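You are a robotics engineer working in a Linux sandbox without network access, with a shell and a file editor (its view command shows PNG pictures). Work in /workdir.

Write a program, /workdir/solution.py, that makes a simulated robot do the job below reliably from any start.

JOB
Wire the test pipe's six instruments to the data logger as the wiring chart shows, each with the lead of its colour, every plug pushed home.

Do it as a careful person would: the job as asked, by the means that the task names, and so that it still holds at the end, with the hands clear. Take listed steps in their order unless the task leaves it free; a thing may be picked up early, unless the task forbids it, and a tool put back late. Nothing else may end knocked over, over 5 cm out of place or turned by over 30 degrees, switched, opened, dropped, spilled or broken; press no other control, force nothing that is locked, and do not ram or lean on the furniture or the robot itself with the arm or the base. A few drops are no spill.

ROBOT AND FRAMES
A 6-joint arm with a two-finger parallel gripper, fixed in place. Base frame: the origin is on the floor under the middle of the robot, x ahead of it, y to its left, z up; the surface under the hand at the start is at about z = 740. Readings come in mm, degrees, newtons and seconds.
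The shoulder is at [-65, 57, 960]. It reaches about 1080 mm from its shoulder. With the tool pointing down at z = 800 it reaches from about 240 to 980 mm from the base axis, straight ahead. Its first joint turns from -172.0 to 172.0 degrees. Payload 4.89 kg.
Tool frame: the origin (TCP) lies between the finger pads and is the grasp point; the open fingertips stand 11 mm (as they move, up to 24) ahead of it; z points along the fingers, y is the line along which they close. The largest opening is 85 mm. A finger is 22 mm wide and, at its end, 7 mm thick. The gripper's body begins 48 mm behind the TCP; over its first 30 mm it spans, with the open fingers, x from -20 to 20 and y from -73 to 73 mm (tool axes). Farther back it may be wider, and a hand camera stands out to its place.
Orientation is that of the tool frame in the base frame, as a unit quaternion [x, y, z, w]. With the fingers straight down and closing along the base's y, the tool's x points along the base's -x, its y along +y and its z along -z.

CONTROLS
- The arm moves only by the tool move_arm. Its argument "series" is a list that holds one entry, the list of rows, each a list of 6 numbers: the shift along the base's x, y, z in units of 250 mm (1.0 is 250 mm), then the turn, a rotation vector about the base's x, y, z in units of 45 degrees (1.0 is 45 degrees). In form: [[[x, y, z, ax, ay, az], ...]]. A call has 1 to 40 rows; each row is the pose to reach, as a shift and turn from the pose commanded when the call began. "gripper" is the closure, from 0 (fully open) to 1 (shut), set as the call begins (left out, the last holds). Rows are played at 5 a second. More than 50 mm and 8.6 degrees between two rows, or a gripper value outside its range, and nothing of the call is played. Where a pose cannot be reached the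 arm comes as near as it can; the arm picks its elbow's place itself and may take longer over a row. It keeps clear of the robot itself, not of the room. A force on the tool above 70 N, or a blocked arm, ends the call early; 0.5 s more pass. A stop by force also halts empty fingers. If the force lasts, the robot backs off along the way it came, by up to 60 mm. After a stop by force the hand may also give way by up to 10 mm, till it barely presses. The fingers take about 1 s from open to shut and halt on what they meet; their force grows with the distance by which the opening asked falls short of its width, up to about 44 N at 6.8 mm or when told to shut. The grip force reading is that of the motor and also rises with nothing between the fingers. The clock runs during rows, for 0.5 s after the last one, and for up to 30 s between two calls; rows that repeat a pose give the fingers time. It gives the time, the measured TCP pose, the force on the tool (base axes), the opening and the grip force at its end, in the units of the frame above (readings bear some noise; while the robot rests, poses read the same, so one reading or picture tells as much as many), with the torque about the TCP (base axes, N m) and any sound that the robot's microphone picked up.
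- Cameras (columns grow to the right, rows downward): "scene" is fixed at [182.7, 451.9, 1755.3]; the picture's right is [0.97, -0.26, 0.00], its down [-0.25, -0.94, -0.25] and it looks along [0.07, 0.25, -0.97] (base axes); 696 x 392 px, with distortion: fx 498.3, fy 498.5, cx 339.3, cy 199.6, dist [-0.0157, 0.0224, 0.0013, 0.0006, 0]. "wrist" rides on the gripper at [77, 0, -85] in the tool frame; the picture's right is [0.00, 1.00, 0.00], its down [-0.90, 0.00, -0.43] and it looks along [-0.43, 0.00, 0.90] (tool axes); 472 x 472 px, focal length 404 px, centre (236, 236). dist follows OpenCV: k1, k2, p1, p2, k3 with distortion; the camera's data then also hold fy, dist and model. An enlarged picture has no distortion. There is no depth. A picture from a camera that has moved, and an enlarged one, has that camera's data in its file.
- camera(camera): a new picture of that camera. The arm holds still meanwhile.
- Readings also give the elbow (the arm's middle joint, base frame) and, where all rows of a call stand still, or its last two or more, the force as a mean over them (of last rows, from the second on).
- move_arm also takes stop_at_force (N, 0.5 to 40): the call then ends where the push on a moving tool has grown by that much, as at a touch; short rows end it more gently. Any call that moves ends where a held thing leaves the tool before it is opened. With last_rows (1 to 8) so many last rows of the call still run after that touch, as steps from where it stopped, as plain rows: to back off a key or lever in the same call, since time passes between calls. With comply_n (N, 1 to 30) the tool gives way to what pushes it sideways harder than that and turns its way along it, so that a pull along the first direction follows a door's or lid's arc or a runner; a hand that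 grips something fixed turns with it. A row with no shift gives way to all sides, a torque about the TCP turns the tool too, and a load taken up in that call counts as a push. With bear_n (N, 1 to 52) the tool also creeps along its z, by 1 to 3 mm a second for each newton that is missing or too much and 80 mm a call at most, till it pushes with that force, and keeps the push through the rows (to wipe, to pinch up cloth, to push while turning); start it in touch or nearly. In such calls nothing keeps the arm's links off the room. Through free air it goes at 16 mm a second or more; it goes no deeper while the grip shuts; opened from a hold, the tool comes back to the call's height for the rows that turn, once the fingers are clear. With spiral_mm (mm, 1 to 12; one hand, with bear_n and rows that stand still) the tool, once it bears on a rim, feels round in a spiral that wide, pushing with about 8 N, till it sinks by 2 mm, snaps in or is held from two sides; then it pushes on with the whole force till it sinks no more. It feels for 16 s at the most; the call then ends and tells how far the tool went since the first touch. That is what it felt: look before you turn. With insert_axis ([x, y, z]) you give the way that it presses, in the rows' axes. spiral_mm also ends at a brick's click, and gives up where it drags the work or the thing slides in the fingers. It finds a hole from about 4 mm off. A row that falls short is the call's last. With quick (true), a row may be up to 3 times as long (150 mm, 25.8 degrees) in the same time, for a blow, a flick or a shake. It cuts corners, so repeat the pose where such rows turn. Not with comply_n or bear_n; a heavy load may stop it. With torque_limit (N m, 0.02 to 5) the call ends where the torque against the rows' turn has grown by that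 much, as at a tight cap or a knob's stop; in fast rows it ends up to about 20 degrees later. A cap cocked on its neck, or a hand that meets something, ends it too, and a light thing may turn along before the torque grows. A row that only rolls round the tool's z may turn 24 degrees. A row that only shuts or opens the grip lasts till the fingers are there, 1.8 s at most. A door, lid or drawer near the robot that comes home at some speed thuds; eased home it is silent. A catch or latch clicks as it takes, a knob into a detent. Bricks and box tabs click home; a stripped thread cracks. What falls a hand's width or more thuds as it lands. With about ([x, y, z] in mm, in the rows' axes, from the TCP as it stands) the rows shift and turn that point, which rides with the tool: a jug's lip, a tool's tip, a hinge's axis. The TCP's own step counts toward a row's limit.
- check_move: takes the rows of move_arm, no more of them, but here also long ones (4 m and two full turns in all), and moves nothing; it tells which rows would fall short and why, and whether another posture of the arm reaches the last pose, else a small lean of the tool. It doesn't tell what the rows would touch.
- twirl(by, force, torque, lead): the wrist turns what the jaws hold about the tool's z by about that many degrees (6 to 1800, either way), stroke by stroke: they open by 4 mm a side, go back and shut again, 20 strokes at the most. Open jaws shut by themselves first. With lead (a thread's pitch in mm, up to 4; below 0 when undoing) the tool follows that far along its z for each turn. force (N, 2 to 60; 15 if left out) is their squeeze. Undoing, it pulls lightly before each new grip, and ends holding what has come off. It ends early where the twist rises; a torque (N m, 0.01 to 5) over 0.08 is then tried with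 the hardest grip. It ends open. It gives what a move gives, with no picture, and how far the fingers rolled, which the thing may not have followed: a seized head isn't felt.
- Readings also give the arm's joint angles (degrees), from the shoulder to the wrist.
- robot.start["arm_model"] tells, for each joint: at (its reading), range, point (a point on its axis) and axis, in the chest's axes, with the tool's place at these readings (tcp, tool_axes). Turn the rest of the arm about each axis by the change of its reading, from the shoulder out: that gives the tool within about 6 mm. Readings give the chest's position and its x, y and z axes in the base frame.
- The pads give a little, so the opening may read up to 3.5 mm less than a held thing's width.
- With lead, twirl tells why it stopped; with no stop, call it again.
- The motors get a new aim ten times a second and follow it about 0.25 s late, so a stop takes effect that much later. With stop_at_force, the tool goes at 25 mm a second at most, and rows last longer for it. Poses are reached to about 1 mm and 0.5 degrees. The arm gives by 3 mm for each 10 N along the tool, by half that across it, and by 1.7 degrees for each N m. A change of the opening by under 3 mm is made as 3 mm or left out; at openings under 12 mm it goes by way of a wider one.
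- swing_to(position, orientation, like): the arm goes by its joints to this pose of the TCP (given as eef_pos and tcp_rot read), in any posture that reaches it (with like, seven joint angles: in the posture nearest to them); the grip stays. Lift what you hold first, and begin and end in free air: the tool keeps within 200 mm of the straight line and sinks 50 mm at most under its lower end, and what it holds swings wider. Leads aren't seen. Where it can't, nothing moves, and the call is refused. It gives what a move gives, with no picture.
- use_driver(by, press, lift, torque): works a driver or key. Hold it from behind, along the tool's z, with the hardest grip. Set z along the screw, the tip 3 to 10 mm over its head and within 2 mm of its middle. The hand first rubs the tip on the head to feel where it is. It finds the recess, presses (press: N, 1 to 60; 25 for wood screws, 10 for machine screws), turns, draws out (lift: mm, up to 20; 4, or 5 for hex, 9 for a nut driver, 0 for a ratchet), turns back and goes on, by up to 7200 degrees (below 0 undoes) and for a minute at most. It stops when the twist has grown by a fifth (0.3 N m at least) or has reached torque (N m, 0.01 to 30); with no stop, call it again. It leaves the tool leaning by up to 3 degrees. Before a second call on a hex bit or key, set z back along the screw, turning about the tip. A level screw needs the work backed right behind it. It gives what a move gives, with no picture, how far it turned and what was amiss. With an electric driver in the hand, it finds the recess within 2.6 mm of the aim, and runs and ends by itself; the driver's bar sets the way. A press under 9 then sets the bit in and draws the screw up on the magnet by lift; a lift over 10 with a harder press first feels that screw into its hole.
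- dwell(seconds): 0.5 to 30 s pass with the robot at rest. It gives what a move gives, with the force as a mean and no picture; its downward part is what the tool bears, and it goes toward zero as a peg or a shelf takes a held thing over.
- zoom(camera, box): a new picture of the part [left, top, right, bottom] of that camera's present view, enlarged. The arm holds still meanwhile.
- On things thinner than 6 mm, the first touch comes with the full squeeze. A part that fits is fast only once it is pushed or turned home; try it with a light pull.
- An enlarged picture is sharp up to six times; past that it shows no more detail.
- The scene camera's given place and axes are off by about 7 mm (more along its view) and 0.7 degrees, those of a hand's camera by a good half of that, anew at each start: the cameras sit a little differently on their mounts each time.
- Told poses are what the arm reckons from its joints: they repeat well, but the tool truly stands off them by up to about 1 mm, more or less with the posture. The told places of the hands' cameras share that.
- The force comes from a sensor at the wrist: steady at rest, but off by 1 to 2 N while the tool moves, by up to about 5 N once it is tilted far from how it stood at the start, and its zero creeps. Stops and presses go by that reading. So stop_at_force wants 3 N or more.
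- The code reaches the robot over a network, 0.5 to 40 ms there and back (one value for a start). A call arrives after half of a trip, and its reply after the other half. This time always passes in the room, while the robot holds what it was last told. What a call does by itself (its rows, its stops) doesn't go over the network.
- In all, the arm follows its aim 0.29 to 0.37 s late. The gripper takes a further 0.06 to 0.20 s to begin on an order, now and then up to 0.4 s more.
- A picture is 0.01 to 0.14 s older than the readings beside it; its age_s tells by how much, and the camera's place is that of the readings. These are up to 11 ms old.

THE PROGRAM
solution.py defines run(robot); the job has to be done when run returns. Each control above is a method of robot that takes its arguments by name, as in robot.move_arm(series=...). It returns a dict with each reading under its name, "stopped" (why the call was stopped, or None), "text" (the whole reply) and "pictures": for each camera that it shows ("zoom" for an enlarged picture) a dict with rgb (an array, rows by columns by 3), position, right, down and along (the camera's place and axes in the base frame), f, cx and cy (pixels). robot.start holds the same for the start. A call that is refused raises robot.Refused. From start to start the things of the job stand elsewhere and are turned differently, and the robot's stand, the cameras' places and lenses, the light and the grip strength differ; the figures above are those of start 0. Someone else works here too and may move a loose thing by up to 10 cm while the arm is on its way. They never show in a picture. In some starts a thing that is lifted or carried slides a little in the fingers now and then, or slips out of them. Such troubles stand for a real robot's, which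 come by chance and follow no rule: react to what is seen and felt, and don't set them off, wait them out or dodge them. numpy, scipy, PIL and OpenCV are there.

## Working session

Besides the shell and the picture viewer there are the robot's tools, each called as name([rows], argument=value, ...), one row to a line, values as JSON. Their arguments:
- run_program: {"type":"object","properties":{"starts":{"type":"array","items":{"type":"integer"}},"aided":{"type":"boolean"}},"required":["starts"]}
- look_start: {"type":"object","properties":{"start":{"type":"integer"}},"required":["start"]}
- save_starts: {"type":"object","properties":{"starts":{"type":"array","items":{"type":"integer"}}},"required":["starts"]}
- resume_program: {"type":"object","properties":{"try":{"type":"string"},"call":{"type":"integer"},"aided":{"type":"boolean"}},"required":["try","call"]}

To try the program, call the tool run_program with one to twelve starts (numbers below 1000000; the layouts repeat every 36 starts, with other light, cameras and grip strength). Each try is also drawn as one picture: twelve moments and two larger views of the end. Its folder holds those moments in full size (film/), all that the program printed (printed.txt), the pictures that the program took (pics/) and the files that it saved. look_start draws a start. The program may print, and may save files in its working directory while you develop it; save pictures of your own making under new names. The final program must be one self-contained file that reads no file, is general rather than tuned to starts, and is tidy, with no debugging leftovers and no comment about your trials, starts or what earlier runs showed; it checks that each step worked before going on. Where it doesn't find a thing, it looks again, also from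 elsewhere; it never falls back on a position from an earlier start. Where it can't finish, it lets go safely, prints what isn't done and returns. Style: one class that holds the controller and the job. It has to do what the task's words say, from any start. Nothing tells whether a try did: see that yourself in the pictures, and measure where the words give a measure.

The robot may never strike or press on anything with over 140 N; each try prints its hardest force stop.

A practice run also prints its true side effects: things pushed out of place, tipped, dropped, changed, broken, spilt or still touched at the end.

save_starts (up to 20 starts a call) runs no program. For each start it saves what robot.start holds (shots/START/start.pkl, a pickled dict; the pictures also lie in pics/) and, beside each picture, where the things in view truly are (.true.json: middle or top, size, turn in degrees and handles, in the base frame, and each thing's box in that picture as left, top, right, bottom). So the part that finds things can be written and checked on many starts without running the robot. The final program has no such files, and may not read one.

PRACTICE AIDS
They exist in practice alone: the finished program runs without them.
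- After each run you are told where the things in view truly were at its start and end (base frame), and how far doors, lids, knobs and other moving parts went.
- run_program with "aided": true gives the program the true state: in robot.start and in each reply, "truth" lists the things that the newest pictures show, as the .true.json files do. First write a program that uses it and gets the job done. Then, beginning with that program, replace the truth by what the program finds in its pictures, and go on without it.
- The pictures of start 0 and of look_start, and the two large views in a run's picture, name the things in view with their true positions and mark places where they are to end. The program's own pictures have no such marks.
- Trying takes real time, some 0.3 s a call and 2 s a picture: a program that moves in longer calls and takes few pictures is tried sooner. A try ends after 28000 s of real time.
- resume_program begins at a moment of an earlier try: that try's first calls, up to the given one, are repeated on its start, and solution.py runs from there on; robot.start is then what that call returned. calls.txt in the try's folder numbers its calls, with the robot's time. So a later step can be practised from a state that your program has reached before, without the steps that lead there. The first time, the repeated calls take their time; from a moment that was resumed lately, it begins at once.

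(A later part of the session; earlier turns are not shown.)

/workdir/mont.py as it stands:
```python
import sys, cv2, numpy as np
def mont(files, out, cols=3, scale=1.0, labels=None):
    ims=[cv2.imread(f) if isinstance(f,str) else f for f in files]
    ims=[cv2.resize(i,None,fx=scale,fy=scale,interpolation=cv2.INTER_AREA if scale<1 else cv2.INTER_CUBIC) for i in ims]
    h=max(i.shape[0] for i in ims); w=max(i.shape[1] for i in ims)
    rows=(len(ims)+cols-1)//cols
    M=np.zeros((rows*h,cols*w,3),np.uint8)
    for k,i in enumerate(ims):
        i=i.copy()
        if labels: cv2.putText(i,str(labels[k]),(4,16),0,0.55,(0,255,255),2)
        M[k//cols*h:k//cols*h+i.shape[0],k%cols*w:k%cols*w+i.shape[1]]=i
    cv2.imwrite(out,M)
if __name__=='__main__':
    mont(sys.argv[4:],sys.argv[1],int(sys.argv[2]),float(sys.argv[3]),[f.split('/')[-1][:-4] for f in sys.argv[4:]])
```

```bash
cd /workdir; python summ.py 034_; cat summ.py
```

```text
== runs/034_start38 seated 12 enters 13 end [1134 v148] 
    [177 v28]   call: stopped in row 17: the force on the tool changed b None [ 0.5 -0.8  0.6]
    [415 v53] TROUBLE (held) the green plug sits badly in the fingers
    [415 v53] put down [180. -80.   6.]
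    [424 v53]   call: stopped in row 3: the force on the tool changed by None [-0.4 -0.8  0.2]
    [426 v54] TROUBLE the green plug sits badly in the fingers
    [619 v79]   call: stopped in row 17: the force on the tool changed b None [ 0.  -0.3  0.6]
    [1084 v135] enter (0, 2) 5.0 [-0.1  1.8] [ 1.1 -4.9 -0.4]
    [1134 v148] END []
== runs/034_start42 seated 12 enters 25 end [1283 v167] 
    [99 v20]   call: stopped in row 17: the force on the tool changed b None [-0.8 -0.4  0.2]
    [135 v24]   call: stopped in row 17: the force on the tool changed b None [-0.3 -0.1  0.3]
    [210 v32]   call: stopped in row 17: the force on the tool changed b None [-0.6  0.4  0.6]
    [248 v36]   call: stopped in row 17: the force on the tool changed b None [-0.4 -0.5  0.3]
    [282 v40] TROUBLE the orange cord is not where it was seen
    [439 v58] enter (0, 2) 2.9 [0.3 0.7] [ 1.1 -6.9 -1.2]
    [820 v102] TROUBLE (held) the green plug sits badly in the fingers
    [820 v102] put down [180. -80.   6.]
    [830 v102]   call: stopped in row 3: the force on the tool changed by None [-0.4  0.1  1. ]
    [831 v103] TROUBLE the green plug sits badly in the fingers
    [1129 v140] enter (0, 2) 2.5 [-0.   0.8] [-0.1 -9.5 -1.6]
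    [1144 v142] enter (0, -2) -1.8 [-0.2 -3.7] [  1.6 -22.5   2.8]
    [1168 v145] enter (2.5, 0) -0.0 [ 2.5 -0.4] [  0.1 -19.8   2.5]
    [1175 v146] enter (-2.5, 0) 1.1 [-2.2 -1. ] [  1.6 -17.6   3.1]
    [1178 v147] TROUBLE (held) the white plug does not go into port 6
    [1178 v147] put down [118. -80.   6.]
    [1188 v147]   call: stopped in row 3: the force on the tool changed by None [0.2 0.4 0.7]
    [1189 v148] TROUBLE the white plug does not go into port 6
    [1283 v167] END []
== runs/034_start50 seated 12 enters 12 end [1018 v129] 
    [96 v17]   call: stopped in row 17: the force on the tool changed b None [-0.3  0.3  1.4]
    [131 v21]   call: stopped in row 17: the force on the tool changed b None [-0.3 -0.8  1.2]
    [170 v25]   call: stopped in row 17: the force on the tool changed b None [-0.3  0.9  1.1]
    [210 v29]   call: stopped in row 17: the force on the tool changed b None [-0.4  0.2  1.3]
    [249 v33]   call: stopped in row 17: the force on the tool changed b None [0.  0.2 1. ]
    [1018 v129] END []
== runs/034_start52 seated 12 enters 12 end [1103 v140] 
    [100 v20]   call: stopped in row 17: the force on the tool changed b None [-0.4 -0.7  1.2]
    [139 v24]   call: stopped in row 17: the force on the tool changed b None [ 0.3 -0.2  0.6]
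    [178 v28]   call: stopped in row 17: the force on the tool changed b None [ 0.4 -0.7  1.2]
    [218 v32]   call: stopped in row 17: the force on the tool changed b None [ 0.1 -0.3  1.6]
    [257 v36]   call: stopped in row 17: the force on the tool changed b None [ 0.2 -0.3  1. ]
    [294 v40]   call: stopped in row 17: the force on the tool changed b None [ 0.2 -0.6  1.5]
    [1103 v140] END []
== runs/034_start56 seated 12 enters 12 end [1061 v137] 
    [257 v36]   call: stopped in row 17: the force on the tool changed b None [0.3 0.1 0.5]
    [1007 v125] REPUSH inlet pressure
    [1061 v137] END []
== runs/034_start61 seated 12 enters 14 end [1088 v145] 
    [51 v13] TROUBLE the white cord is not where it was seen
    [74 v17]   call: stopped in row 17: the force on the tool changed b None [-0.2 -0.7  0.4]
    [110 v21]   call: stopped in row 17: the force on the tool changed b None [ 0.1 -0.5  0.7]
    [267 v37]   call: stopped in row 17: the force on the tool changed b None [-0.1  0.4  2.3]
    [267 v37] TROUBLE the fingers met something on the way down
    [294 v41]   call: stopped in row 17: the force on the tool changed b None [-0.7 -0.3  4. ]
    [294 v41] TROUBLE the fingers met something on the way down
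    [777 v102] blocked inf
    [785 v102] put down [-130. -260.    6.]
    [1088 v145] END []
== runs/034_start62 seated 12 enters 12 end [1038 v136] 
    [99 v20]   call: stopped in row 17: the force on the tool changed b None [0.  0.2 1.1]
    [212 v32]   call: stopped in row 17: the force on the tool changed b None [-0.3  0.1  0.9]
    [250 v36]   call: stopped in row 17: the force on the tool changed b None [-0.2  0.6  0.7]
    [288 v40]   call: stopped in row 17: the force on the tool changed b None [-0.6  0.4  0.5]
    [1038 v136] END []
== runs/034_start63 seated 12 enters 13 end [1242 v170] 
    [98 v20]   call: stopped in row 17: the force on the tool changed b None [-0.2 -0.4  0.6]
    [136 v24]   call: stopped in row 17: the force on the tool changed b None [-0.6  0.2  0.2]
    [191 v30]   call: stopped in row 16: the force on the tool changed b None [0.2 0.6 0.7]
    [258 v42]   call: stopped in row 17: the force on the tool changed b None [-0.4  0.   0.6]
    [295 v46]   call: stopped in row 17: the force on the tool changed b None [-0.4  0.4  0.2]
    [536 v74] enter (0, 2) 5.5 [0.1 1.1] [ 0.1 -5.2 -0.2]
    [685 v94] blocked inf
    [685 v94] tug yellow 4.9 38 [  46. -405.    2.] -62 20 [32. 36.  0.]
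    [696 v95]   call: stopped in row 17: the force on the tool changed b None [-0.8 -0.1 -0.1]
    [724 v101] blocked inf
    [724 v101] tug yellow 4.64 35 [  61. -382.    2.] -62 0 [42. 22.  0.]
    [735 v102]   call: stopped in row 17: the force on the tool changed b None [-0.4  0.1  0.3]
    [873 v121]   call: stopped in row 17: the force on the tool changed b None [-0.4  0.   2.2]
    [873 v121] TROUBLE the fingers met something on the way down
    [901 v125]   call: stopped in row 17: the force on the tool changed b None [ 0.  -0.5  0. ]
    [941 v129]   call: stopped in row 17: the force on the tool changed b None [-0.5  0.3  0. ]
    [1020 v136] REPUSH outlet pressure
    [1242 v170] END []
== runs/034_start66 seated 12 enters 12 end [1097 v142] 
    [100 v20]   call: stopped in row 17: the force on the tool changed b None [-0.3  0.4  1.5]
    [141 v24]   call: stopped in row 17: the force on the tool changed b None [-0.4  0.5  2. ]
    [177 v28]   call: stopped in row 17: the force on the tool changed b None [-0.7  1.   1.7]
    [214 v32]   call: stopped in row 17: the force on the tool changed b None [-0.3  0.2  2.1]
    [293 v40]   call: stopped in row 17: the force on the tool changed b None [-0.2  1.   1.7]
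    [455 v59] blocked inf
    [462 v59] put down [-183. -260.    6.]
    [472 v59]   call: stopped in row 3: the force on the tool changed by None [0.3 0.7 1.3]
    [1097 v142] END []
== runs/034_start88 seated 12 enters 12 end [1162 v151] 
    [103 v20]   call: stopped in row 17: the force on the tool changed b None [-0.1 -0.4  1. ]
    [177 v28]   call: stopped in row 17: the force on the tool changed b None [-0.5 -0.3  1.7]
    [219 v32]   call: stopped in row 17: the force on the tool changed b None [0.3 0.  1.7]
    [259 v36]   call: stopped in row 17: the force on the tool changed b None [-0.2  0.2  1.7]
    [297 v40]   call: stopped in row 17: the force on the tool changed b None [-1.1 -0.2  1.3]
    [868 v108]   call: stopped in row 16: the force on the tool changed b None [-1.3 -0.6  3.7]
    [868 v108] TROUBLE the fingers met something on the way down
    [893 v113] blocked 0.9362113440036773
    [900 v113] put down [  78. -100.    6.]
    [913 v113]   call: stopped in row 3: the force on the tool changed by None [-0.9 -0.6  1.9]
    [987 v125]   call: stopped in row 17: the force on the tool changed b None [-0.8 -0.3  1.5]
    [1162 v151] END []
== runs/034_start91 seated 12 enters 14 end [1080 v138] 
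    [139 v24]   call: stopped in row 17: the force on the tool changed b None [0.1 0.7 1.2]
    [221 v32]   call: stopped in row 17: the force on the tool changed b None [-0.5  0.7  1.1]
    [260 v36]   call: stopped in row 17: the force on the tool changed b None [0.  0.1 0.5]
    [300 v40]   call: stopped in row 17: the force on the tool changed b None [0.  0.2 0.8]
    [1080 v138] END []
== runs/034_start99 seated 12 enters 12 end [1257 v167] 
    [76 v15]   call: stopped in row 16: the force on the tool changed b None [0.4 0.4 0. ]
    [105 v20]   call: stopped in row 17: the force on the tool changed b None [-0.2  0.1  0.4]
    [146 v24]   call: stopped in row 17: the force on the tool changed b None [ 0.1 -0.4  0.3]
    [200 v30]   call: stopped in row 16: the force on the tool changed b None [ 0.3 -0.1  0.9]
    [270 v42]   call: stopped in row 17: the force on the tool changed b None [-0.2  0.3  0.4]
    [309 v46]   call: stopped in row 17: the force on the tool changed b None [0.1 0.1 0.4]
    [347 v50]   call: stopped in row 17: the force on the tool changed b None [0.2 0.4 0.4]
    [849 v110]   call: stopped in row 17: the force on the tool changed b None [-0.5  0.1  0.4]
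    [886 v114]   call: stopped in row 17: the force on the tool changed b None [-0.9  0.3  0.4]
    [924 v119] blocked inf
    [924 v119] tug orange 0.89 17 [-107. -326.    3.] -20 -40 [-62. -36.   0.]
    [934 v120]   call: stopped in row 17: the force on the tool changed b None [-0.7 -0.2  0.5]
    [1077 v140] blocked inf
    [1084 v140] put down [-116. -260.    6.]
    [1257 v167] END []
import sys,glob,re
for d in sorted(sum([glob.glob(f'runs/{a}*') for a in sys.argv[1:]],[])):
    L=open(d+'/log.txt').read().split('\n')
    n=sum('SEATED' in l for l in L); ent=sum('] enter' in l for l in L)
    print('==',d,'seated',n,'enters',ent,'end',L[-2][:12])
    for l in L:
        if re.search(r'TROUBLE|FAULT|END|tug |blocked|call:|resync|put down|MISS|REPUSH',l) or re.search(r'enter \((?!0, 0)',l): print('   ',l[:150])
```

View /workdir/runs/034_start42/film.png

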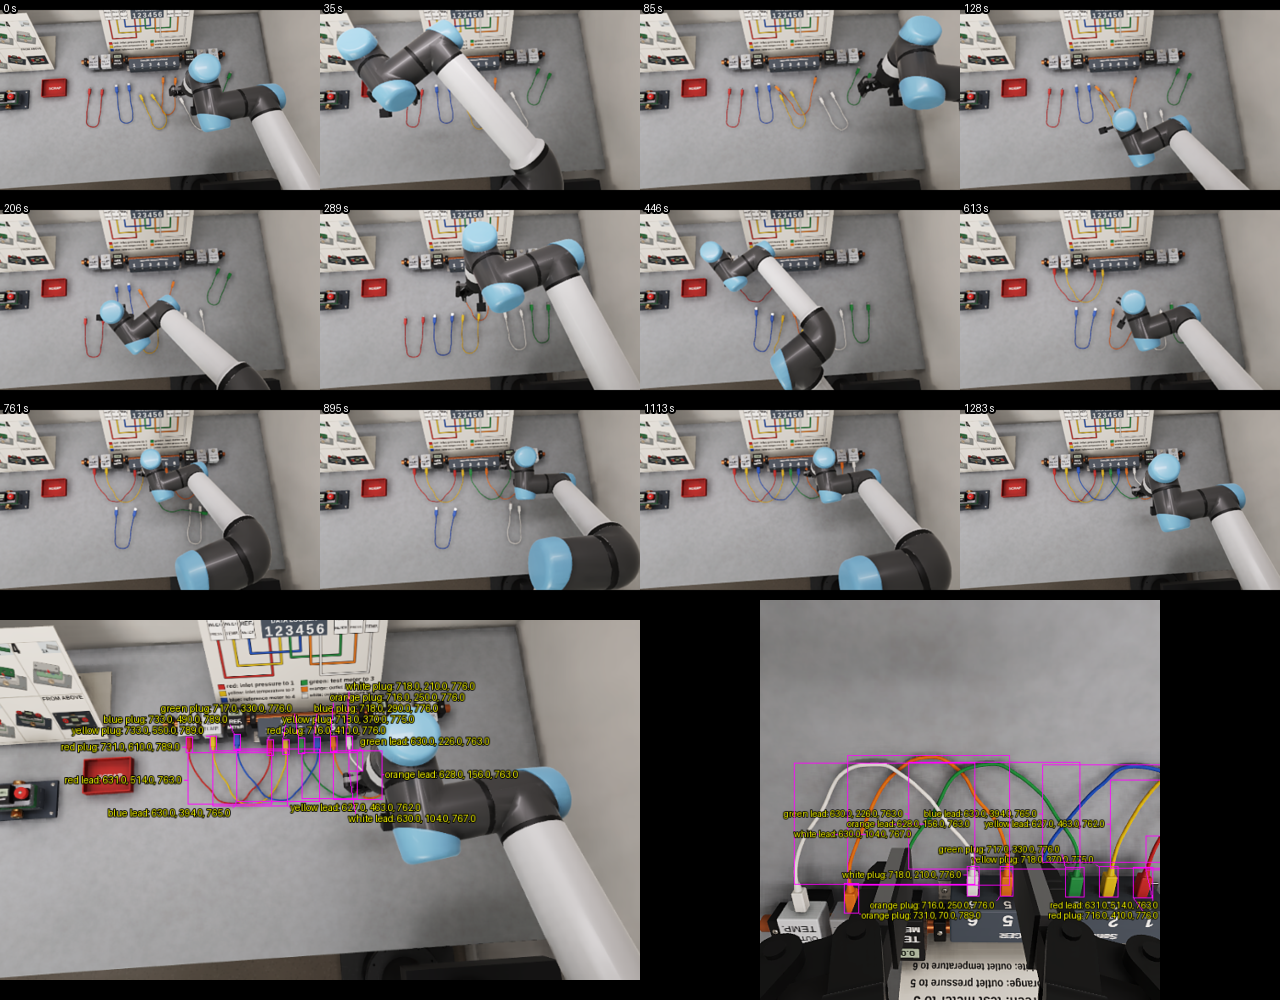

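```bash
cd /workdir && grep -n -B7 "sits badly" runs/034_start38/log.txt | head -12; grep -n -B7 "TROUBLE (held) the green" runs/034_start42/log.txt; sed -n '/v137\] options/,/v148\]/p' runs/034_start42/log.txt | cut -c1-140 | head -70
```

```text
51-[380 v50] places r(-281,-242,-9|0.98) r(-194,-240,-11|0.98) o(36,-247,4|0.99) o(151,-241,-9|0.87) y(-80,-241,3|0.98) y(12,-247,1|0.98) g(235,-265,-109|0.98) b(-103,-245,-2|0.98) b(-221,-303,24|0.97) w(101,-354,50|0.95) w(210,-240,-167|0.86) {'green': 1.3}
52-[380 v50] options g(235,-265,-109|0.98)>180:0.17 w(210,-240,-167|0.86)>300:4.09 w(101,-354,50|0.95)>100:4.17 b(-221,-303,24|0.97)>-180:4.85 y(-80,-241,3|0.98)>-240:5.00 b(-103,-245,-2|0.98)>20:5.00 o(151,-241,-9|0.87)>240:5.10 r(-194,-240,-11|0.98)>-100:5.31 r(-281,-242,-9|0.98)>-300:5.50 o(36,-247,4|0.99)>60:5.59 y(12,-247,1|0.98)>-60:5.85
53-[393 v52] inspect green [ 234.6 -262.7   10. ] [-16.2   9.4  13.3] 0.96 0.53
54-[400 v52] grasp [ 234.1 -263.    29.7] 0.22 [ 0.1 -0.7  0. ] [ 0.  -0.6 -0.3] 15.1 29.0
55-[415 v53] held [-4.04  0.91 -0.08] [0.  0.  0.3] 0.85
56-[415 v53] held [-3.24  0.95 -0.98] [ 0.  -0.9  0.4] 0.87
57-[415 v53] jut 0.9
58:[415 v53] TROUBLE (held) the green plug sits badly in the fingers
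59-[415 v53] put down [180. -80.   6.]
60-[424 v53]   call: stopped in row 3: the force on the tool changed by None [-0.4 -0.8  0.2]
61:[426 v54] TROUBLE the green plug sits badly in the fingers
153-[789 v99] places g(235,-240,-108|0.98) b(-114,-217,-17|0.98) b(-205,-208,-4|0.98) w(168,-200,-8|0.95) w(214,-217,-3|0.90) {'green': 0}
154-[789 v99] options g(235,-240,-108|0.98)>180:0.02 b(-114,-217,-17|0.98)>20:4.01 b(-205,-208,-4|0.98)>-180:4.51 w(168,-200,-8|0.95)>100:6.04 w(214,-217,-3|0.90)>300:6.90
155-[799 v101] inspect green [ 234.4 -237.5   10.4] [-13.2   7.8  26.2] 1.0 0.44
156-[806 v101] grasp [ 233.4 -237.6   30.1] 0.02 [ 0.  -0.4 -0.1] [-0.5 -0.2  0.3] 15.1 33.6
157-[820 v102] held [-5.26 -0.31 -0.12] [-0.   0.1  0.1] 0.9
158-[820 v102] held [-3.29 -0.23 -2.02] [-0.   2.7  0.3] 0.9
159-[820 v102] jut 0.6
160:[820 v102] TROUBLE (held) the green plug sits badly in the fingers
```

```bash
cd /workdir && grep -h "seat inlet pressure" runs/034_start56/log.txt; grep -A6 REPUSH runs/034_start56/log.txt; grep -h "seat outlet pressure" runs/034_start63/log.txt; grep -A6 REPUSH runs/034_start63/log.txt; cat show.py; python show.py 034_start38:52,53 034_start42:101,102 c=4 s=0.8
```

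```text
[669 v82] seat inlet pressure [-0.19 -0.1  -0.03] 0.98
[1007 v125] seat inlet pressure [ 1.16 -0.05 -0.06] 1.0
[1025 v126] seat inlet pressure [ 0.95  0.18 -0.06] 0.98
[1007 v125] REPUSH inlet pressure
[1012 v125] grasp [-300.4   -8.6   67.7] 0.0 [ 0.6 -0.3  1.2] [ 0.8 -1.   1. ] 13.3 23.8
[1013 v125] push 2 1.1 [-0.4  0.2] [ 4.2 -8.6  2.8] None
[1015 v125] push 5 1.1 [-0.4  0.2] [  8.2 -19.    3.1] None
[1016 v125] push 8 0.8 [-0.5 -0. ] [  9.6 -24.7   3.3] None
[1018 v125] push 11 -0.8 [-0.3 -0.6] [ 11.  -29.2   4.1] None
[1019 v125] push 14 -3.4 [-0.4 -1. ] [ 11.3 -30.8   4.4] None
[1020 v136] seat outlet pressure [2.32 0.01 0.04] 0.98
[1037 v137] seat outlet pressure [ 1.41 -0.08  0.03] 0.98
[1234 v169] seat outlet pressure [ 2.06 -0.03 -0.03] 1.0
[1020 v136] REPUSH outlet pressure
[1024 v136] grasp [240.4  -5.6  69.6] 0.0 [-0.5 -0.7  0.1] [-0.7 -2.   0.2] 13.2 25.5
[1026 v136] push 2 2.3 [0.4 0. ] [ 2.2 -9.6  1.9] None
[1027 v136] push 5 2.1 [0.4 0.2] [  3.2 -18.5   3.9] None
[1029 v136] push 8 1.6 [0.6 0.1] [  2.  -29.3   5.3] None
[1030 v136] push 11 -2.6 [ 0.6 -0.4] [  1.9 -26.3   4.4] None
[1032 v136] push 14 -3.4 [ 0.3 -0.3] [  2.8 -29.9   6.3] None
import sys
from util import *
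from mont import mont
ims=[];lab=[];cols=4;scale=1.0
for a in sys.argv[1:]:
    if a.startswith('c='): cols=int(a[2:]); continue
    if a.startswith('s='): scale=float(a[2:]); continue
    run,ns=a.split(':')
    for n in ns.split(','):
        ims.append(bgr(view('runs/'+run,int(n)))); lab.append(f'{run[-7:]} {n}')
mont(ims,'tmp/a.png',cols,scale,lab)
```

View /workdir/tmp/a.png

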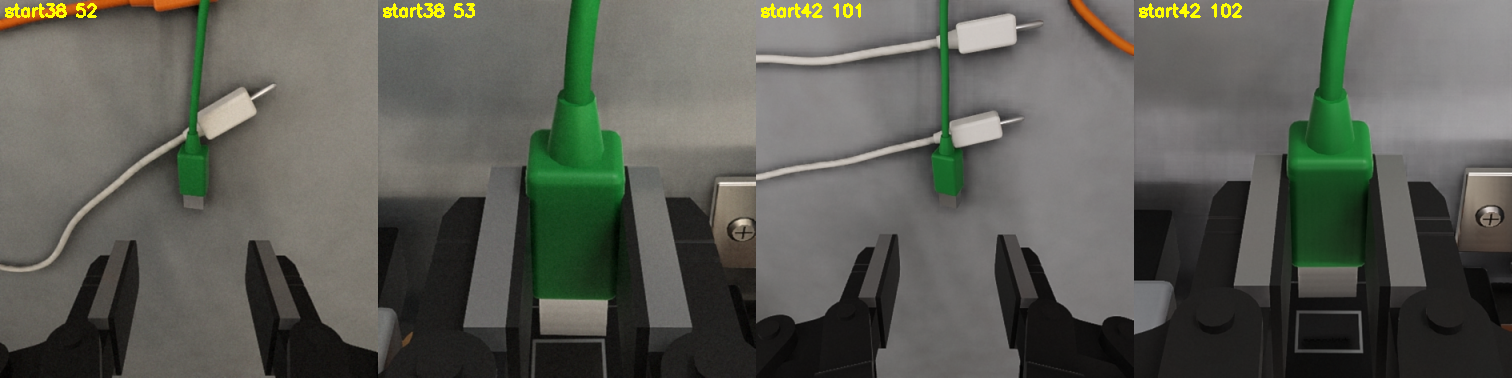

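```bash
cd /workdir && cat p2_bench.py p4_chart.py
```

```text
    # ---------------------------------------------------------------- finding the bench

    @staticmethod
    def bench_pattern():
        """Points on and round the pipe and logger, with how light and how coppery each should look."""
        points = []
        for x in range(-108, 109, 24):
            points += [(x, 28, 65, 0, 0), (x, 0, 22, 0, 0), (x, -28, 0, 0.8, 0)]
        for side in (-1, 1):
            for dx in (-10, 10):
                points += [(side * 180 + dx, 28, 63, 0, 0), (side * 180 + dx, 16, 42, 0, 0)]
                points += [(side * x + dx, y, 63, 0.9, 0) for x in (240, 300) for y in (30, 58)]
            for x in (180, 240, 300):
                points += [(side * x, -20, 0, 0.8, 0), (side * x, 24, 14, 0, 0)]
            points += [(side * 338, 58, 45, 0, 0), (side * 400, 40, 0, 0.8, 0), (side * 400, 0, 0, 0.8, 0)]
            points += [(side * x, 58, 38, 0.4, 1) for x in (352, 356)]
        return np.array(points, float)

    def bench_scores(self, view, image, poses):
        pattern = self.bench_pattern()
        wanted = pattern[:, 3] - pattern[:, 3].mean()
        scores = []
        for part in np.array_split(poses, len(poses) // 8000 + 1):
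            cos, sin = np.cos(np.radians(part[:, 2:])), np.sin(np.radians(part[:, 2:]))
            x = part[:, :1] + pattern[:, 0] * sin + pattern[:, 1] * cos
            y = part[:, 1:2] - pattern[:, 0] * cos + pattern[:, 1] * sin
            seen = self.sample(view, image, np.stack([x, y, np.broadcast_to(pattern[:, 2] + TABLE_Z, x.shape)], -1))
            valid = np.isfinite(seen[..., 0])
            light, copper = np.moveaxis(np.nan_to_num(seen), -1, 0)
            light = (light - light.sum(1, keepdims=True) / np.maximum(valid.sum(1, keepdims=True), 1)) * valid
            match = light @ wanted / np.linalg.norm(wanted) / np.sqrt((light ** 2).sum(1) + 0.01 * len(pattern))
            scores.append(match + 0.2 * copper @ pattern[:, 4] / pattern[:, 4].sum())
        return np.concatenate(scores)

    def bench_guesses(self, view):
        """The best matches of the bench in a view, as (score, (x, y, heading)), the best first."""
        rgb = view["rgb"] / np.median(view["rgb"], (0, 1))
        copper = cv2.dilate(np.clip((rgb[..., 0] - rgb[..., 2]) / 0.4, 0, 1), np.ones((3, 3)))
        image = np.dstack([np.minimum(rgb.mean(2), 1.2), copper]).astype(np.float32)
        hidden = self.unhidden(view) == 0
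        coarse, fine = (np.where(hidden[..., None], np.float32(np.nan), cv2.GaussianBlur(image, (0, 0), blur))
                        for blur in (2.0, 1.2))
        x, y, skew = (a.ravel() for a in np.meshgrid(*[np.arange(-1100, 1100, 16.0)] * 2, np.arange(-48, 49, 4.0)))
        uv = self.project(view, np.c_[x, y, np.full(len(x), TABLE_Z)])
        keep = (np.abs(np.hypot(x, y) - 750) < 300) & ((uv > 0) & (uv < image.shape[1::-1])).all(1)
        poses = np.c_[x, y, np.degrees(np.arctan2(y, x)) + skew][keep]
        if not len(poses):
            return []
        scores, guesses = self.bench_scores(view, coarse, poses), []
        near = np.stack(np.meshgrid(*[np.arange(-24, 25, 3.0)] * 2, np.arange(-5, 5.1)), -1).reshape(-1, 3)
        for _ in range(4):
            pose = poses[scores.argmax()]
            scores[np.hypot(*(poses[:, :2] - pose[:2]).T) < 60] = -1
            local = self.bench_scores(view, fine, pose + near)
            guesses.append((local.max(), tuple(pose + near[local.argmax()])))
        return sorted(guesses, reverse=True)

    def socket_matches(self, view, socket, reach, grain=0.2):
        """How well the socket's look fits at each shift along its face, up to reach each way; None if not in view."""
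        half = np.array(socket.kind.hole) + 2.0
        x, z = np.meshgrid(*[np.arange(-round(h / grain), round(h / grain) + 1) * grain for h in half])
        if socket.kind.round:
            edge = np.hypot(x, z) - socket.kind.hole[0]
        else:
            edge = np.maximum(np.abs(x) - socket.kind.hole[0], np.abs(z) - socket.kind.hole[1])
        look = np.where(edge < 0, 0.1, np.where(edge < 0.8, 0.7, 0.75 if socket.light else 0.22))
        x, z = np.meshgrid(*[np.arange(-(n // 2) - round(reach / grain), n // 2 + round(reach / grain) + 1) * grain
                             for n in look.shape[::-1]])
        points = self.to_base(socket.place + np.stack([x, 0 * x, z], -1))
        patch = self.sample(view, view["rgb"].mean(2), points)
        if not np.isfinite(patch).all():
            return None
        pixel = np.linalg.norm(self.to_base(socket.place) - view["pos"]) / view["f"][0]
        look = cv2.GaussianBlur(look.astype(np.float32), (0, 0), max(pixel, 0.2) / grain)
        return cv2.matchTemplate(patch, look, cv2.TM_CCOEFF_NORMED)

    @staticmethod
    def peak(scores, grain=0.2):
        """The height of a map's peak and its shift from the map's middle."""
        row, col = np.unravel_index(scores.argmax(), scores.shape)
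        shift = np.array([col, row], float) - np.array(scores.shape[::-1]) // 2
        if 0 < row < len(scores) - 1 and 0 < col < scores.shape[1] - 1:
            for k, (a, b, c) in enumerate((scores[row, col - 1:col + 2], scores[row - 1:row + 2, col])):
                shift[k] += 0.5 * (a - c) / min(a - 2 * b + c, -1e-9)
            return scores[row, col], shift * grain
        return 0.0, shift * grain

    def sight_sockets(self, view, reach):
        """The sockets that a view shows, each with the pixel of its middle."""
        clear = cv2.erode(self.unhidden(view), np.ones((25, 25)))
        maps = {s: self.socket_matches(view, s, reach) for s in SOCKETS
                if self.sample(view, clear, self.to_base([[s.place]]), 0)[0, 0] > 0.5}
        maps = {s: m for s, m in maps.items() if m is not None}
        if not maps:
            return []
        _, common = self.peak(sum(ndimage.maximum_filter(m, 7) + 0.3 * m for m in maps.values()))
        span = (np.arange(len(next(iter(maps.values())))) * 0.2) - reach
        far = np.hypot(span[None] - common[0], span[:, None] - common[1]) > 3.5
        found = []
        for socket, scores in maps.items():
            score, (dx, dz) = self.peak(np.where(far, scores - 1, scores))
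            if score > 0.65:
                found.append((socket, self.project(view, self.to_base(np.add(socket.place, (dx, 0, dz))))))
        return found

    def adjust(self, sightings):
        """Fits the bench's pose and the camera's mount to the sightings; returns their typical miss in pixels."""
        def misses(values):
            self.set_bench(*values[:4])
            errors = [self.project(self.remounted(view["told"], values[4:]), self.to_base(socket.place)) - pixel
                      for view, found in sightings for socket, pixel in found]
            return np.r_[np.ravel(errors), (values[2] - TABLE_Z) / 4, values[4:7] / 8, values[7:] / 0.8]

        heading = np.degrees(np.arctan2(self.axes[1, 1], self.axes[0, 1]))
        fit = least_squares(misses, np.r_[self.origin, heading, self.mount], loss="soft_l1", f_scale=1.0)
        self.mount = fit.x[4:]
        return np.median(np.abs(misses(fit.x)[:-7]))

    def gauge_bench(self):
        """Looks at the sockets from several sides, which places both the bench and the camera on its mount."""
        sightings = []
        for place, yaw, pitch in (((0, -110, 150), 0, 38), ((-235, -70, 115), 0, 40), ((-70, -35, 115), -35, 12),
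                                  ((0, -5, 120), 0, 0), ((70, -35, 115), 35, 12), ((235, -70, 115), 0, 40)):
            view = self.look_from(place, yaw, pitch)
            found = self.sight_sockets(view, 16 if len(sightings) < 3 else 8) or self.sight_sockets(view, 26)
            if len(found) >= 2:
                sightings.append((view, found))
                miss = self.adjust(sightings)
                self.log("gauge", len(found), round(miss, 2), self.origin.round(1), self.mount.round(2))  #DBG
            elif not sightings:
                break
        if len(sightings) < 4 or miss > 1.5:
            raise Trouble("the sockets are not where the bench seemed to be")

    def spot_bench(self, post, aim):
        """Turns the hand's camera from a high post toward a place; goes near only if the bench is surely there."""
        toward = aim - post[:2]
        self.set_bench(*aim, TABLE_Z, np.degrees(np.arctan2(toward[1], toward[0])))
        self.mount = np.zeros(6)
        place = self.to_bench(post) + (0, 100, 0)
        pitch = np.clip(np.degrees(np.arctan2(np.linalg.norm(toward), 480)) - 18, 0, 40)
        for least, stray in ((0.72, np.inf), (0.78, 80)):
            view = self.look_from(place, 0, pitch)
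            score, (x, y, heading) = max(self.bench_guesses(view), default=(0, (0, 0, 0)))
            self.log("bench", np.round(aim), round(float(score), 2), np.round((x, y, heading)))  #DBG
            if score < least or np.hypot(x - self.origin[0], y - self.origin[1]) > stray:
                raise Trouble("the data logger is not in this view")
            self.set_bench(x, y, TABLE_Z, heading)
            place, pitch = (0, -270, 470), 18
        self.gauge_bench()
        self.balance(view)

    def find_bench(self):
        """Looks for the bench where the scene camera suggests, then all round."""
        scene = self.view_of(self.robot.start["pictures"]["scene"])
        bearing = np.degrees(np.arctan2(self.pos[1], self.pos[0]))
        post = np.r_[self.pos[:2] * min(1.0, 500 / np.hypot(*self.pos[:2])), TABLE_Z + 470]
        aims = [np.array(pose[:2]) for score, pose in self.bench_guesses(scene) if score > 0.6][:2]
        aims += [self.turn(UP, bearing + swing)[:2, 0] * 800 for swing in (0, 25, -25, 50, -50)]
        for aim in aims:
            try:
                return self.spot_bench(post, aim)
            except Trouble as trouble:
                print(f"setback: {trouble}")
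        raise Trouble("the data logger was not found")


    # ---------------------------------------------------------------- the wiring chart

    @staticmethod
    def line_misses(patch):
        """How unlike each lead's colour the line in a patch of the chart is (over 1: not that colour)."""
        pixels = patch.reshape(-1, 3)
        tint = pixels[np.ptp(pixels, axis=1).argsort()[-len(pixels) // 10:]].mean(0)
        hue, strength = cv2.cvtColor(tint[None, None], cv2.COLOR_RGB2HSV)[0, 0, 0], np.ptp(tint)
        return [np.hypot(((hue - middle + 180) % 360 - 180) / 30, 0.12 / max(strength, 0.01))
                for middle in HUES.values()] + [strength / 0.2]

    def chart_plan(self, view):
        """Each colour's two sockets, from the lines that leave the chart's picture of the rig; None if unreadable."""
        x, slant = np.meshgrid(np.arange(-340.0, 340), np.arange(380.0, 70, -1))
        points = self.to_base(np.stack([x, 95 + 0.5 * slant, 0.866 * slant], -1))
        sheet = self.sample(view, self.balanced(view, 0.6)[1], points, 255.0)
        sheet /= np.median(sheet)
        dark = (sheet.max(2) < 0.72) & (np.ptp(sheet, axis=2) < 0.18)
        dark &= self.sample(view, self.unhidden(view), points, 0.0) > 0.5
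        solid = ndimage.binary_closing(ndimage.binary_opening(dark, np.ones((4, 4))), np.ones((11, 11)))
        shapes, _ = cv2.findContours(solid.astype(np.uint8), cv2.RETR_EXTERNAL, cv2.CHAIN_APPROX_SIMPLE)
        for shape in sorted(shapes, key=cv2.contourArea, reverse=True)[:6]:
            corners = cv2.boxPoints(cv2.minAreaRect(shape))
            left, right = sorted(sorted(corners, key=lambda corner: corner[1])[2:], key=lambda corner: corner[0])
            along = (right - left) / LOGGER_WIDTH
            down, ends, worst = np.array([-along[1], along[0]]), {colour: [] for colour in COLOURS}, 0.0
            for sockets in (INSTRUMENTS, PORTS):
                misses = []
                for socket in sockets:
                    u, v = np.meshgrid(socket.place[0] + np.arange(-14, 15), np.arange(14, 40))
                    spots = (left + right) / 2 + u[..., None] * along + v[..., None] * down
                    misses.append(self.line_misses(cv2.remap(sheet, spots.astype(np.float32), None, cv2.INTER_LINEAR)))
                for row, column in zip(*linear_sum_assignment(np.square(misses))):
                    ends[COLOURS[column]].append(sockets[row])
                    worst = max(worst, misses[row][column])
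            self.log("chart", round(float(worst), 2))  #DBG
            if worst < 1 and all(instrument.kind == port.kind for instrument, port in ends.values()):
                return {colour: sorted(pair, key=lambda socket: socket.place[0]) for colour, pair in ends.items()}
        return None

    def read_chart(self):
        for place, yaw, pitch in (((0, -200, 290), 0, 48), ((0, -120, 300), 0, 40), ((-80, -200, 300), -12, 45),
                                  ((80, -200, 300), 12, 45), ((0, -280, 330), 0, 42)):
            self.plan = self.chart_plan(self.look_from(place, yaw, pitch))
            if self.plan:
                return
        raise Trouble("the wiring chart could not be read")
```

```bash
cd /workdir && cat p3_see.py; grep -n "v137\]\|v138\]\|v139\]\|v14[0-7]\]" runs/034_start42/log.txt | cut -c1-110 | head -50
```

```text
    # ---------------------------------------------------------------- seeing leads and plugs

    def bench_points(self, view, height):
        """For each pixel, the point in the bench frame where its ray meets the level at this height."""
        rows, cols = view["rgb"].shape[:2]
        uv = np.stack(np.meshgrid(np.arange(cols), np.arange(rows)), -1) + 0.5
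        rays = np.dstack([(uv - view["centre"]) / view["f"], np.ones((rows, cols))]) @ view["axes"].T @ self.axes
        eye = self.to_bench(view["pos"])
        return eye + rays * ((height - eye[2]) / np.minimum(rays[..., 2:], -1e-3))

    def table_mask(self, view):
        """The pixels that show the table in front of the sockets, or things on it."""
        x, y, _ = np.moveaxis(self.bench_points(view, 0.0), -1, 0)
        return (self.unhidden(view) > 0) & (y < np.where(np.abs(x) < 145, -2, 14)) & (y > -480) & (np.abs(x) < 560)

    def balance(self, view):
        grey = np.median(view["rgb"][self.table_mask(view)], 0)
        self.gains = (grey.mean() / grey).astype(np.float32)

    def balanced(self, view, blur):
        """The picture's brightness, its colours with highlights kept neutral, and where a channel is overexposed."""
        raw = cv2.GaussianBlur(view["rgb"], (0, 0), blur)
        rgb = raw * self.gains
        return rgb.mean(2), np.minimum(rgb, 255 * self.gains.min()), np.clip((raw - 240) / 14, 0, 1)

    def colours(self, view):
        """For each lead's colour, how surely each pixel has it (0 to 1)."""
        if "colours" not in view:
            light, rgb, burnt = self.balanced(view, 0.6)
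            _, saturation, value = cv2.split(cv2.cvtColor(rgb, cv2.COLOR_RGB2HSV))
            hue = cv2.cvtColor(rgb * (1 + 0.22 * burnt), cv2.COLOR_RGB2HSV)[..., 0]
            misses = np.array([np.abs((hue - middle + 180) % 360 - 180) for middle in HUES.values()])
            vivid = np.clip((saturation - 0.28) / 0.24, 0, 1) * np.clip((value - 22) / 18, 0, 1)
            maps = dict(zip(HUES, vivid * (misses <= np.minimum(misses.min(0), 30))))
            plain = self.table_mask(view) & (saturation < 0.2)
            level = self.table_brightness(view, light, plain)
            contrast = np.clip((255 * self.gains.mean() / level - 1) / 0.3, 0.4, 1)
            maps["white"] = np.clip(((light / level - 1) / contrast - 0.12) / 0.16, 0, 1) * plain
            view["colours"] = {name: sureness.astype(np.float32) for name, sureness in maps.items()}
        return view["colours"]

    def table_brightness(self, view, light, plain):
        """For each pixel, how bright the bare table round it is."""
        blur = 14 * view["f"][0] / (view["pos"][2] - self.origin[2]) / 8
        small, usable = light[4::8, 4::8], plain[4::8, 4::8].astype(np.float32)
        level = np.median(light[plain]) if plain.any() else light.mean()
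        for _ in range(3):
            weight = usable * (np.abs(small / level - 0.95) < 0.25) + 1e-4
            level = cv2.GaussianBlur(small * weight, (0, 0), blur) / cv2.GaussianBlur(weight, (0, 0), blur)
        return np.maximum(cv2.resize(level, light.shape[::-1]), 1)

    def edge_image(self, view, colour):
        """An image that drops at the outline of a thing of this colour."""
        key = "edges of " + colour
        if key not in view:
            light, rgb, _ = self.balanced(view, 0.9)
            chroma = rgb - rgb.mean(2, keepdims=True)
            if colour == "white":
                image = np.log(np.maximum(light - 1.5 * np.linalg.norm(chroma, axis=2), 0) + 40)
            else:
                tint = np.cos(np.radians(HUES[colour] - np.array([0, 120, 240]))) / np.sqrt(1.5)
                along = chroma @ tint
                aside = np.sqrt(np.maximum((chroma ** 2).sum(2) - along ** 2, 0))
                image = np.maximum(along - 1.2 * aside, 0) / (0.5 * light + 45)
            view[key] = image.astype(np.float32)
        return view[key]

    @staticmethod
    def grid(xs, ys, z=0.0):
        return np.stack([*np.meshgrid(xs, ys), np.full((len(ys), len(xs)), z)], -1).reshape(-1, 3)

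    def find_plugs(self, view, colour):
        """The plugs of this colour that lie in a view, by their outline from above, the clearest first."""
        maps = self.colours(view)
        own = maps[colour] * self.table_mask(view)
        for socket in self.plan[colour]:
            if socket in self.seated:
                own = own * ~self.plug_mask(view, self.seated_plug(socket), 2.0)
        others = np.clip(sum(m for name, m in maps.items() if name != colour), 0, 1)
        floor = self.bench_points(view, BODY_HEIGHT / 2)
        pixel = (view["pos"][2] - self.origin[2]) / view["f"][0]
        thick = cv2.distanceTransform((own > 0.5).astype(np.uint8), cv2.DIST_L2, 3) * pixel > 3.6
        thick = cv2.dilate(thick.astype(np.uint8), np.ones((int(5 / pixel) | 1,) * 2)) > 0
        spots = np.unique((floor[thick][:, :2] / 1.5).round(), axis=0) * 1.5
        if not len(spots):
            return []
        spots = spots[np.linspace(0, len(spots) - 1, min(len(spots), 3000)).astype(int)]
        half = self.kind(colour).width / 2
        parts = ((self.grid(np.linspace(-12, 12, 7), np.linspace(2 - half, half - 2, 3)), 1.0, own + 0.5 * others),
                 (self.grid([-17, -20, -23, -27], [0]), 0.4, own + 0.5 * others),
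                 (self.grid([18.5, 21], [-4.5, -2.5, 2.5, 4.5]), -0.5, own),
                 (self.grid([-21, -25], [-6.5, 6.5]), -0.3, own),
                 (self.grid([-10, 0, 10], [-half - 4.5, half + 4.5]), -0.7, own))
        centres = self.to_base(np.c_[spots, np.full(len(spots), BODY_HEIGHT / 2)])
        rots = [self.axes @ self.turn(UP, yaw) for yaw in range(0, 360, 8)]
        scores = np.array([sum(weight * self.sample(view, image, centres[:, None] + points @ rot.T, 0.0).mean(1)
                               for points, weight, image in parts) / 1.4 for rot in rots])
        scores = 0.7 * scores + 0.3 * ndimage.uniform_filter1d(scores, 3, axis=0, mode="wrap")
        plugs = []
        while scores.max() > 0.62 and len(plugs) < 4:
            turn, spot = np.unravel_index(scores.argmax(), scores.shape)
            plugs.append(Plug(colour, centres[spot], rots[turn], float(scores.max())))
            local = np.abs((centres - centres[spot]) @ rots[turn])
            scores[:, (local[:, 0] < 26) & (local[:, 1] < 10)] = 0
        return plugs

    def kind(self, colour):
        return self.plan[colour][0].kind

    def seated_plug(self, socket):
        colour = next(colour for colour, ends in self.plan.items() if socket in ends)
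        return Plug(colour, self.to_base(np.subtract(socket.place, (0, BODY_LENGTH / 2, 0))),
                    self.axes @ self.turn(UP, 90), 1.0)

    def body_corners(self, colour, margin):
        half = np.array([BODY_LENGTH, self.kind(colour).width, BODY_HEIGHT]) / 2 + margin
        return half * [(x, y, z) for x in (-1, 1) for y in (-1, 1) for z in (-1, 1)]

    def plug_mask(self, view, plug, margin):
        mask = np.zeros(view["rgb"].shape[:2], np.uint8)
        outline = self.project(view, plug.pos + self.body_corners(plug.colour, margin) @ plug.rot.T)
        return cv2.fillConvexPoly(mask, cv2.convexHull(outline.round().astype(np.int32)), 1) > 0

    def outline(self, view, plug):
        """Points on the plug's outline in a view with their outward normals, both in the plug's frame."""
        eye = (view["pos"] - plug.pos) @ plug.rot
        corners = self.body_corners(plug.colour, -BODY_ROUNDING)
        flat = self.project(view, plug.pos + corners @ plug.rot.T).astype(np.float32)
        ring = corners[cv2.convexHull(flat, returnPoints=False).ravel()]
        sides = np.cross(np.roll(ring, -1, 0) - ring, ring - eye)
        sides *= np.sign((sides * ring).sum(1, keepdims=True)) / np.linalg.norm(sides, axis=1, keepdims=True)
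        points, normals = [], []
        for a, b, side, before in zip(ring, np.roll(ring, -1, 0), sides, np.roll(sides, 1, 0)):
            count = int(np.linalg.norm(np.cross(b - a, eye)) / np.linalg.norm(eye) / 1.5) + 1
            spokes = [(a + (b - a) * (k + 0.5) / count, side) for k in range(count)]
            spokes += [(a, before * share + side * (1 - share)) for share in (0.3, 0.7)]
            for core, normal in spokes:
                normal = normal / np.linalg.norm(normal)
                points.append(core + BODY_ROUNDING * normal)
                normals.append(normal)
        across = np.cross([1, 0, 0], eye)
        across /= np.linalg.norm(across)
        clear = [p[0] > -8 or abs(p @ across) > SLEEVE_RADII[0] + 0.5 for p in points]
        points, normals = [p for p, c in zip(points, clear) if c], [n for n, c in zip(normals, clear) if c]
        for side in (-across, across):
            for share in (0.35, 0.5, 0.65, 0.8):
                radius = SLEEVE_RADII[0] + share * (SLEEVE_RADII[1] - SLEEVE_RADII[0])
                points.append(side * radius - [BODY_LENGTH / 2 + share * SLEEVE_LENGTH, 0, 0])
                normals.append(side)
        return np.array(points), np.array(normals)

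    def edge_marks(self, view, plug, reach):
        """Where the picture has an edge near each outline point: points, image normals, offsets along them, weights."""
        points, normals = self.outline(view, plug)
        world = plug.pos + points @ plug.rot.T
        pixels = self.project(view, world)
        stride = self.project(view, world + normals @ plug.rot.T) - pixels
        offsets = np.arange(-reach - 0.3, reach + 0.35, 0.1)
        uv = (pixels[:, None] + offsets[:, None] * stride[:, None]).astype(np.float32)
        profile = cv2.remap(self.edge_image(view, plug.colour), uv[..., 0], uv[..., 1], cv2.INTER_LINEAR,
                            borderValue=np.nan)
        drop = np.nan_to_num(profile[:, :-6] - profile[:, 6:])
        offsets = offsets[3:-3]
        best = (drop * (1 - 0.4 * (offsets / reach) ** 2)).argmax(1)
        top = drop[np.arange(len(drop)), best]
        near = np.clip(drop - 0.6 * top[:, None], 0, None) * (np.abs(offsets - offsets[best, None]) < 0.7) + 1e-9
        found = (near * offsets).sum(1) / near.sum(1)
        scale = np.linalg.norm(stride, axis=1)
        normal = stride / scale[:, None] ** 2
        weight = np.clip(top / (0.12 * np.minimum(scale / 2.5, 1)) - 0.3, 0, 1)
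        return points, normal, (pixels * normal).sum(1) + found, weight

    def fit_plug(self, views, plug, spread, reaches=(3.0, 1.6, 0.9)):
        """Fits a plug's pose to its outline; spread is how far it may be off (shift, then turn, in its own frame).

        The score of the result is the share of the outline that has an edge on it, in the view where that is least.
        """
        def posed(change):
            return plug._replace(pos=plug.pos + plug.rot @ change[:3],
                                 rot=plug.rot @ Rotation.from_rotvec(change[3:6], degrees=True).as_matrix())

        def gaps(change, marks):
            now = posed(change)
            return [(self.project(view, now.pos + points @ now.rot.T) * normal).sum(1) + change[6] - offset
                    for view, (points, normal, offset, _) in zip(views, marks)]

        def misses(change, marks, noise):
            robust = [mark[3] * np.sign(gap) * np.sqrt(np.log1p((gap / noise) ** 2))
                      for gap, mark in zip(gaps(change, marks), marks)]
            return np.r_[np.concatenate(robust) * 0.7, change / spread]

        change, spread = np.zeros(7), np.r_[spread, BLEED]
        for reach in reaches:
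            marks = [self.edge_marks(view, posed(change), reach) for view in views]
            change = least_squares(misses, change, args=(marks, reach / 4), x_scale=spread, max_nfev=25).x
        score = min(np.mean((np.abs(gap) < 0.5) * mark[3]) for gap, mark in zip(gaps(change, marks), marks))
        return posed(change)._replace(score=float(score))

231:[1094 v138] inspect white [ 153.  -171.9    7.8] [150.6   1.5   1.1] 0.94 0.79
232:[1102 v138] grasp [ 161.1 -176.    29.9] 0.33 [-0.3  0.2  0. ] [-0.6 -0.2  1. ] 13.3 33.8
233:[1117 v139] held [ 2.87 -0.47  0.06] [-0.   0.  -0.3] 0.68
234:[1117 v139] held [ 1.01 -0.49  2.36] [-0.   4.9 -0.1] 0.71
235:[1117 v139] jut 11.2
236:[1121 v139] enter (0, 0) 1.8 [-0.2  0.2] [ -0.1 -13.6   3.2]
237:[1124 v140] held [0.52 0.01 0.03] [-0.  -0.  -0.1] 0.71
238:[1124 v140] held [-1.21 -0.04  1.39] [ 0.   0.2 -0.2] 0.72
239:[1124 v140] jut 11.7
240:[1129 v140] enter (0, 2) 2.5 [-0.   0.8] [-0.1 -9.5 -1.6]
241:[1132 v141] held [-0.42 -0.34  0.01] [-0.  -0.  -0.1] 0.71
242:[1132 v141] held [-1.55 -0.36  0.9 ] [ 0.   0.3 -0. ] 0.73
243:[1132 v141] jut 11.3
244:[1132 v141] tip 7
245:[1137 v141] enter (0, 0) -2.2 [-0.6  0.4] [  0.  -23.7   5.1]
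246:[1140 v142] held [0.06 0.33 0.02] [-0.  -0.  -0.2] 0.72
247:[1140 v142] held [-1.28  0.3   1.12] [-0.   0.3 -0.2] 0.76
248:[1140 v142] jut 11.3
249:[1144 v142] enter (0, -2) -1.8 [-0.2 -3.7] [  1.6 -22.5   2.8]
250:[1147 v143] held [ 0.54 -0.24  0.03] [-0. -0.  0.] 0.74
251:[1147 v143] held [-1.2  -0.3   1.27] [ 0.  -1.6 -0.1] 0.72
252:[1147 v143] jut 11.9
253:[1147 v143] tip -7
254:[1152 v143] enter (0, 0) -0.4 [-0.  -1.6] [  1.8 -19.2   1.1]
255:[1155 v144] held [0.98 0.14 0.04] [ 0.  -0.  -0.3] 0.71
256:[1155 v144] held [-1.77  0.07  1.86] [ 0.  -3.5 -0.3] 0.72
257:[1155 v144] jut 12.9
258:[1155 v144] tip 14
259:[1160 v144] enter (0, 0) -0.1 [0.1 0.7] [  0.  -19.    3.2]
260:[1163 v145] held [-0.31  0.25  0.01] [ 0.  -0.  -0.7] 0.74
261:[1163 v145] held [-2.41  0.17  1.12] [ 0.  -5.5 -0.6] 0.76
262:[1163 v145] jut 12.6
263:[1168 v145] enter (2.5, 0) -0.0 [ 2.5 -0.4] [  0.1 -19.8   2.5]
264:[1170 v146] held [ 0.9  -0.12  0.04] [-0.  -0.  -0.2] 0.74
265:[1170 v146] held [-1.86 -0.14  1.71] [ 0.  -5.  -0.1] 0.72
266:[1170 v146] jut 13.5
267:[1175 v146] enter (-2.5, 0) 1.1 [-2.2 -1. ] [  1.6 -17.6   3.1]
268:[1178 v147] held [-0.2   0.01  0.01] [-0.   0.  -0.4] 0.72
269:[1178 v147] held [-1.55 -0.05  1.41] [-0.   4.2 -0.1] 0.8
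270:[1178 v147] jut 13.3
271:[1178 v147] TROUBLE (held) the white plug does not go into port 6
272:[1178 v147] put down [118. -80.   6.]
273:[1188 v147]   call: stopped in row 3: the force on the tool changed by None [0.2 0.4 0.7]
```

```bash
cd /workdir && for f in p*.py; do grep -v '#DBG' $f | awk -v f=$f 'length>120{print f": "length": "$0}'; done; python -m pyflakes --version; python -m pycodestyle --version; python -m flake8 --version
```

```text
p5_plan.py: 124:         patch = np.r_[place[:2], self.origin[2] + 3] + self.grid(np.arange(-24, 33, 3.0), np.arange(-24, 25, 3.0)) @ frame.T
p5_plan.py: 126:         beside = np.array([self.grid(along, side * np.linspace(width / 2 + 2.5, opening / 2 + 8, 6), -2) for side in (-1, 1)])
p5_plan.py: 124:             clutter += self.seen(views, (plug.colour,), point + self.grid(along, (-16, -12, -8, 8, 12, 16)) @ flat.T).mean()
p5_plan.py: 121:         return Grip(pos, rot, opening, clutter * (12 if thin else 1.5) + 12 * max(over.mean() - 0.02, 0) + 0.4 * repeats)
p6_act.py: 129:         spots = [self.to_base((x + dx, depth, BODY_HEIGHT / 2)) for dx in range(-120, 121, 20) for depth in range(-260, -79, 20)]
p6_act.py: 131:         end, wired = self.to_base((x, SPARE_LEADS_END, FINGER_REACH + 17)), tuple(c for c in self.plan if not self.open_sockets(c))
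p6_act.py: 122:         near = [colour for colour in places if places[colour][:, 1].max() > WIRED_LEADS_END and self.drawings[colour] < 3]
p6_act.py: 130:         colour = min(near, key=lambda colour: 2 * self.drawings[colour] + self.buried(colour) + places[colour][:, 1].mean() / 300)
p6_act.py: 123:         radius = min(length + np.arange(-45, 16, 15), key=lambda radius: self.crowding(plug, pivot + radius * ahead, ahead)
p6_act.py: 125:                     way = np.r_[path[:k], path[k] - np.outer(np.arange(steps + 1) * CORD_STEP, self.turn(UP, swing) @ ahead)]
p6_act.py: 131:             grip = Grip(plug.pos - 3 * plug.rot[:, 0] - (FINGER_REACH - 4) * rot[:, 2], rot, self.kind(plug.colour).width + 8, 0.0)
python3.13: No module named pyflakes
python3.13: No module named pycodestyle
python3.13: No module named flake8
```

```bash
cd /workdir && grep -v "places\|call:" runs/031_start52/log.txt | grep -n "TROUBLE\|options\|blocked\|free\|tug \|lay out\|SEATED" | cut -c1-170 | sed -n '18,50p'; ls runs/031_start52/views | tail -1
```

```text
121:[698 v90] blocked inf
122:[698 v90] free orange inf [20.  -0.  22.5] 0.0
123:[698 v90] tug orange 8.99 7 [  99. -332.    6.] -12 60 [ 36. -32.   0.]
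124:[707 v91] TROUBLE the fingers met something on the way down
125:[719 v94] options y(7,-304,21|0.98)>-240:7.11 o(111,-292,-16|0.84)>240:7.24 o(96,-290,-32|0.85)>60:7.81 y(67,-283,21|0.99)>-60:9.62
134:[762 v97] SEATED yellow inlet temperature False
136:[782 v101] options y(25,-218,-104|0.95)>-60:1.00 o(46,-281,-102|0.98)>240:5.51 o(23,-235,-120|0.98)>60:7.61
138:[791 v103] blocked inf
139:[791 v103] free yellow inf [20.   0.  22.5] 0.0
140:[791 v103] tug yellow 2.06 28 [-141. -182.    2.] 67 20 [-72.   4.   0.]
143:[826 v108] options y(-58,-179,-89|0.97)>-60:1.31 o(12,-267,-104|0.98)>240:5.31 o(3,-220,-114|0.98)>60:6.69
153:[865 v111] SEATED yellow port 2 False
155:[885 v115] TROUBLE the orange cord can't be taken near its middle
156:[895 v118] TROUBLE the orange cord can't be taken near its middle
157:[904 v121] options o(7,-265,-119|0.98)>240:5.21 o(24,-222,-129|0.98)>60:6.62
166:[948 v124] SEATED orange outlet pressure False
168:[964 v128] options o(92,-10,-95|0.79)>60:1.18
170:[971 v130] blocked inf
171:[971 v130] free orange inf [12.6 -2.7 21.5] 0.09
172:[971 v130] TROUBLE the orange cord can't be taken anywhere
173:[984 v133] options o(93,-10,-94|0.77)>60:1.94
175:[992 v135] blocked inf
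176:[992 v135] free orange inf [12.5 -2.8 22.1] 0.08
177:[992 v135] TROUBLE the orange cord can't be taken anywhere
178:[1005 v138] options o(93,-10,-93|0.81)>60:2.53
180:[1012 v140] blocked inf
181:[1012 v140] free orange inf [12.  -2.8 21.8] 0.09
182:[1012 v140] TROUBLE the orange cord can't be taken anywhere
183:[1025 v143] options o(86,-10,-91|0.80)>60:3.24
184:[1025 v143] TROUBLE the orange cord can't be taken anywhere
185:[1035 v146] options o(92,-10,-94|0.77)>60:4.04
187:[1043 v148] blocked inf
188:[1043 v148] free orange inf [11.1 -3.  23.2] 0.09
305.pkl
```

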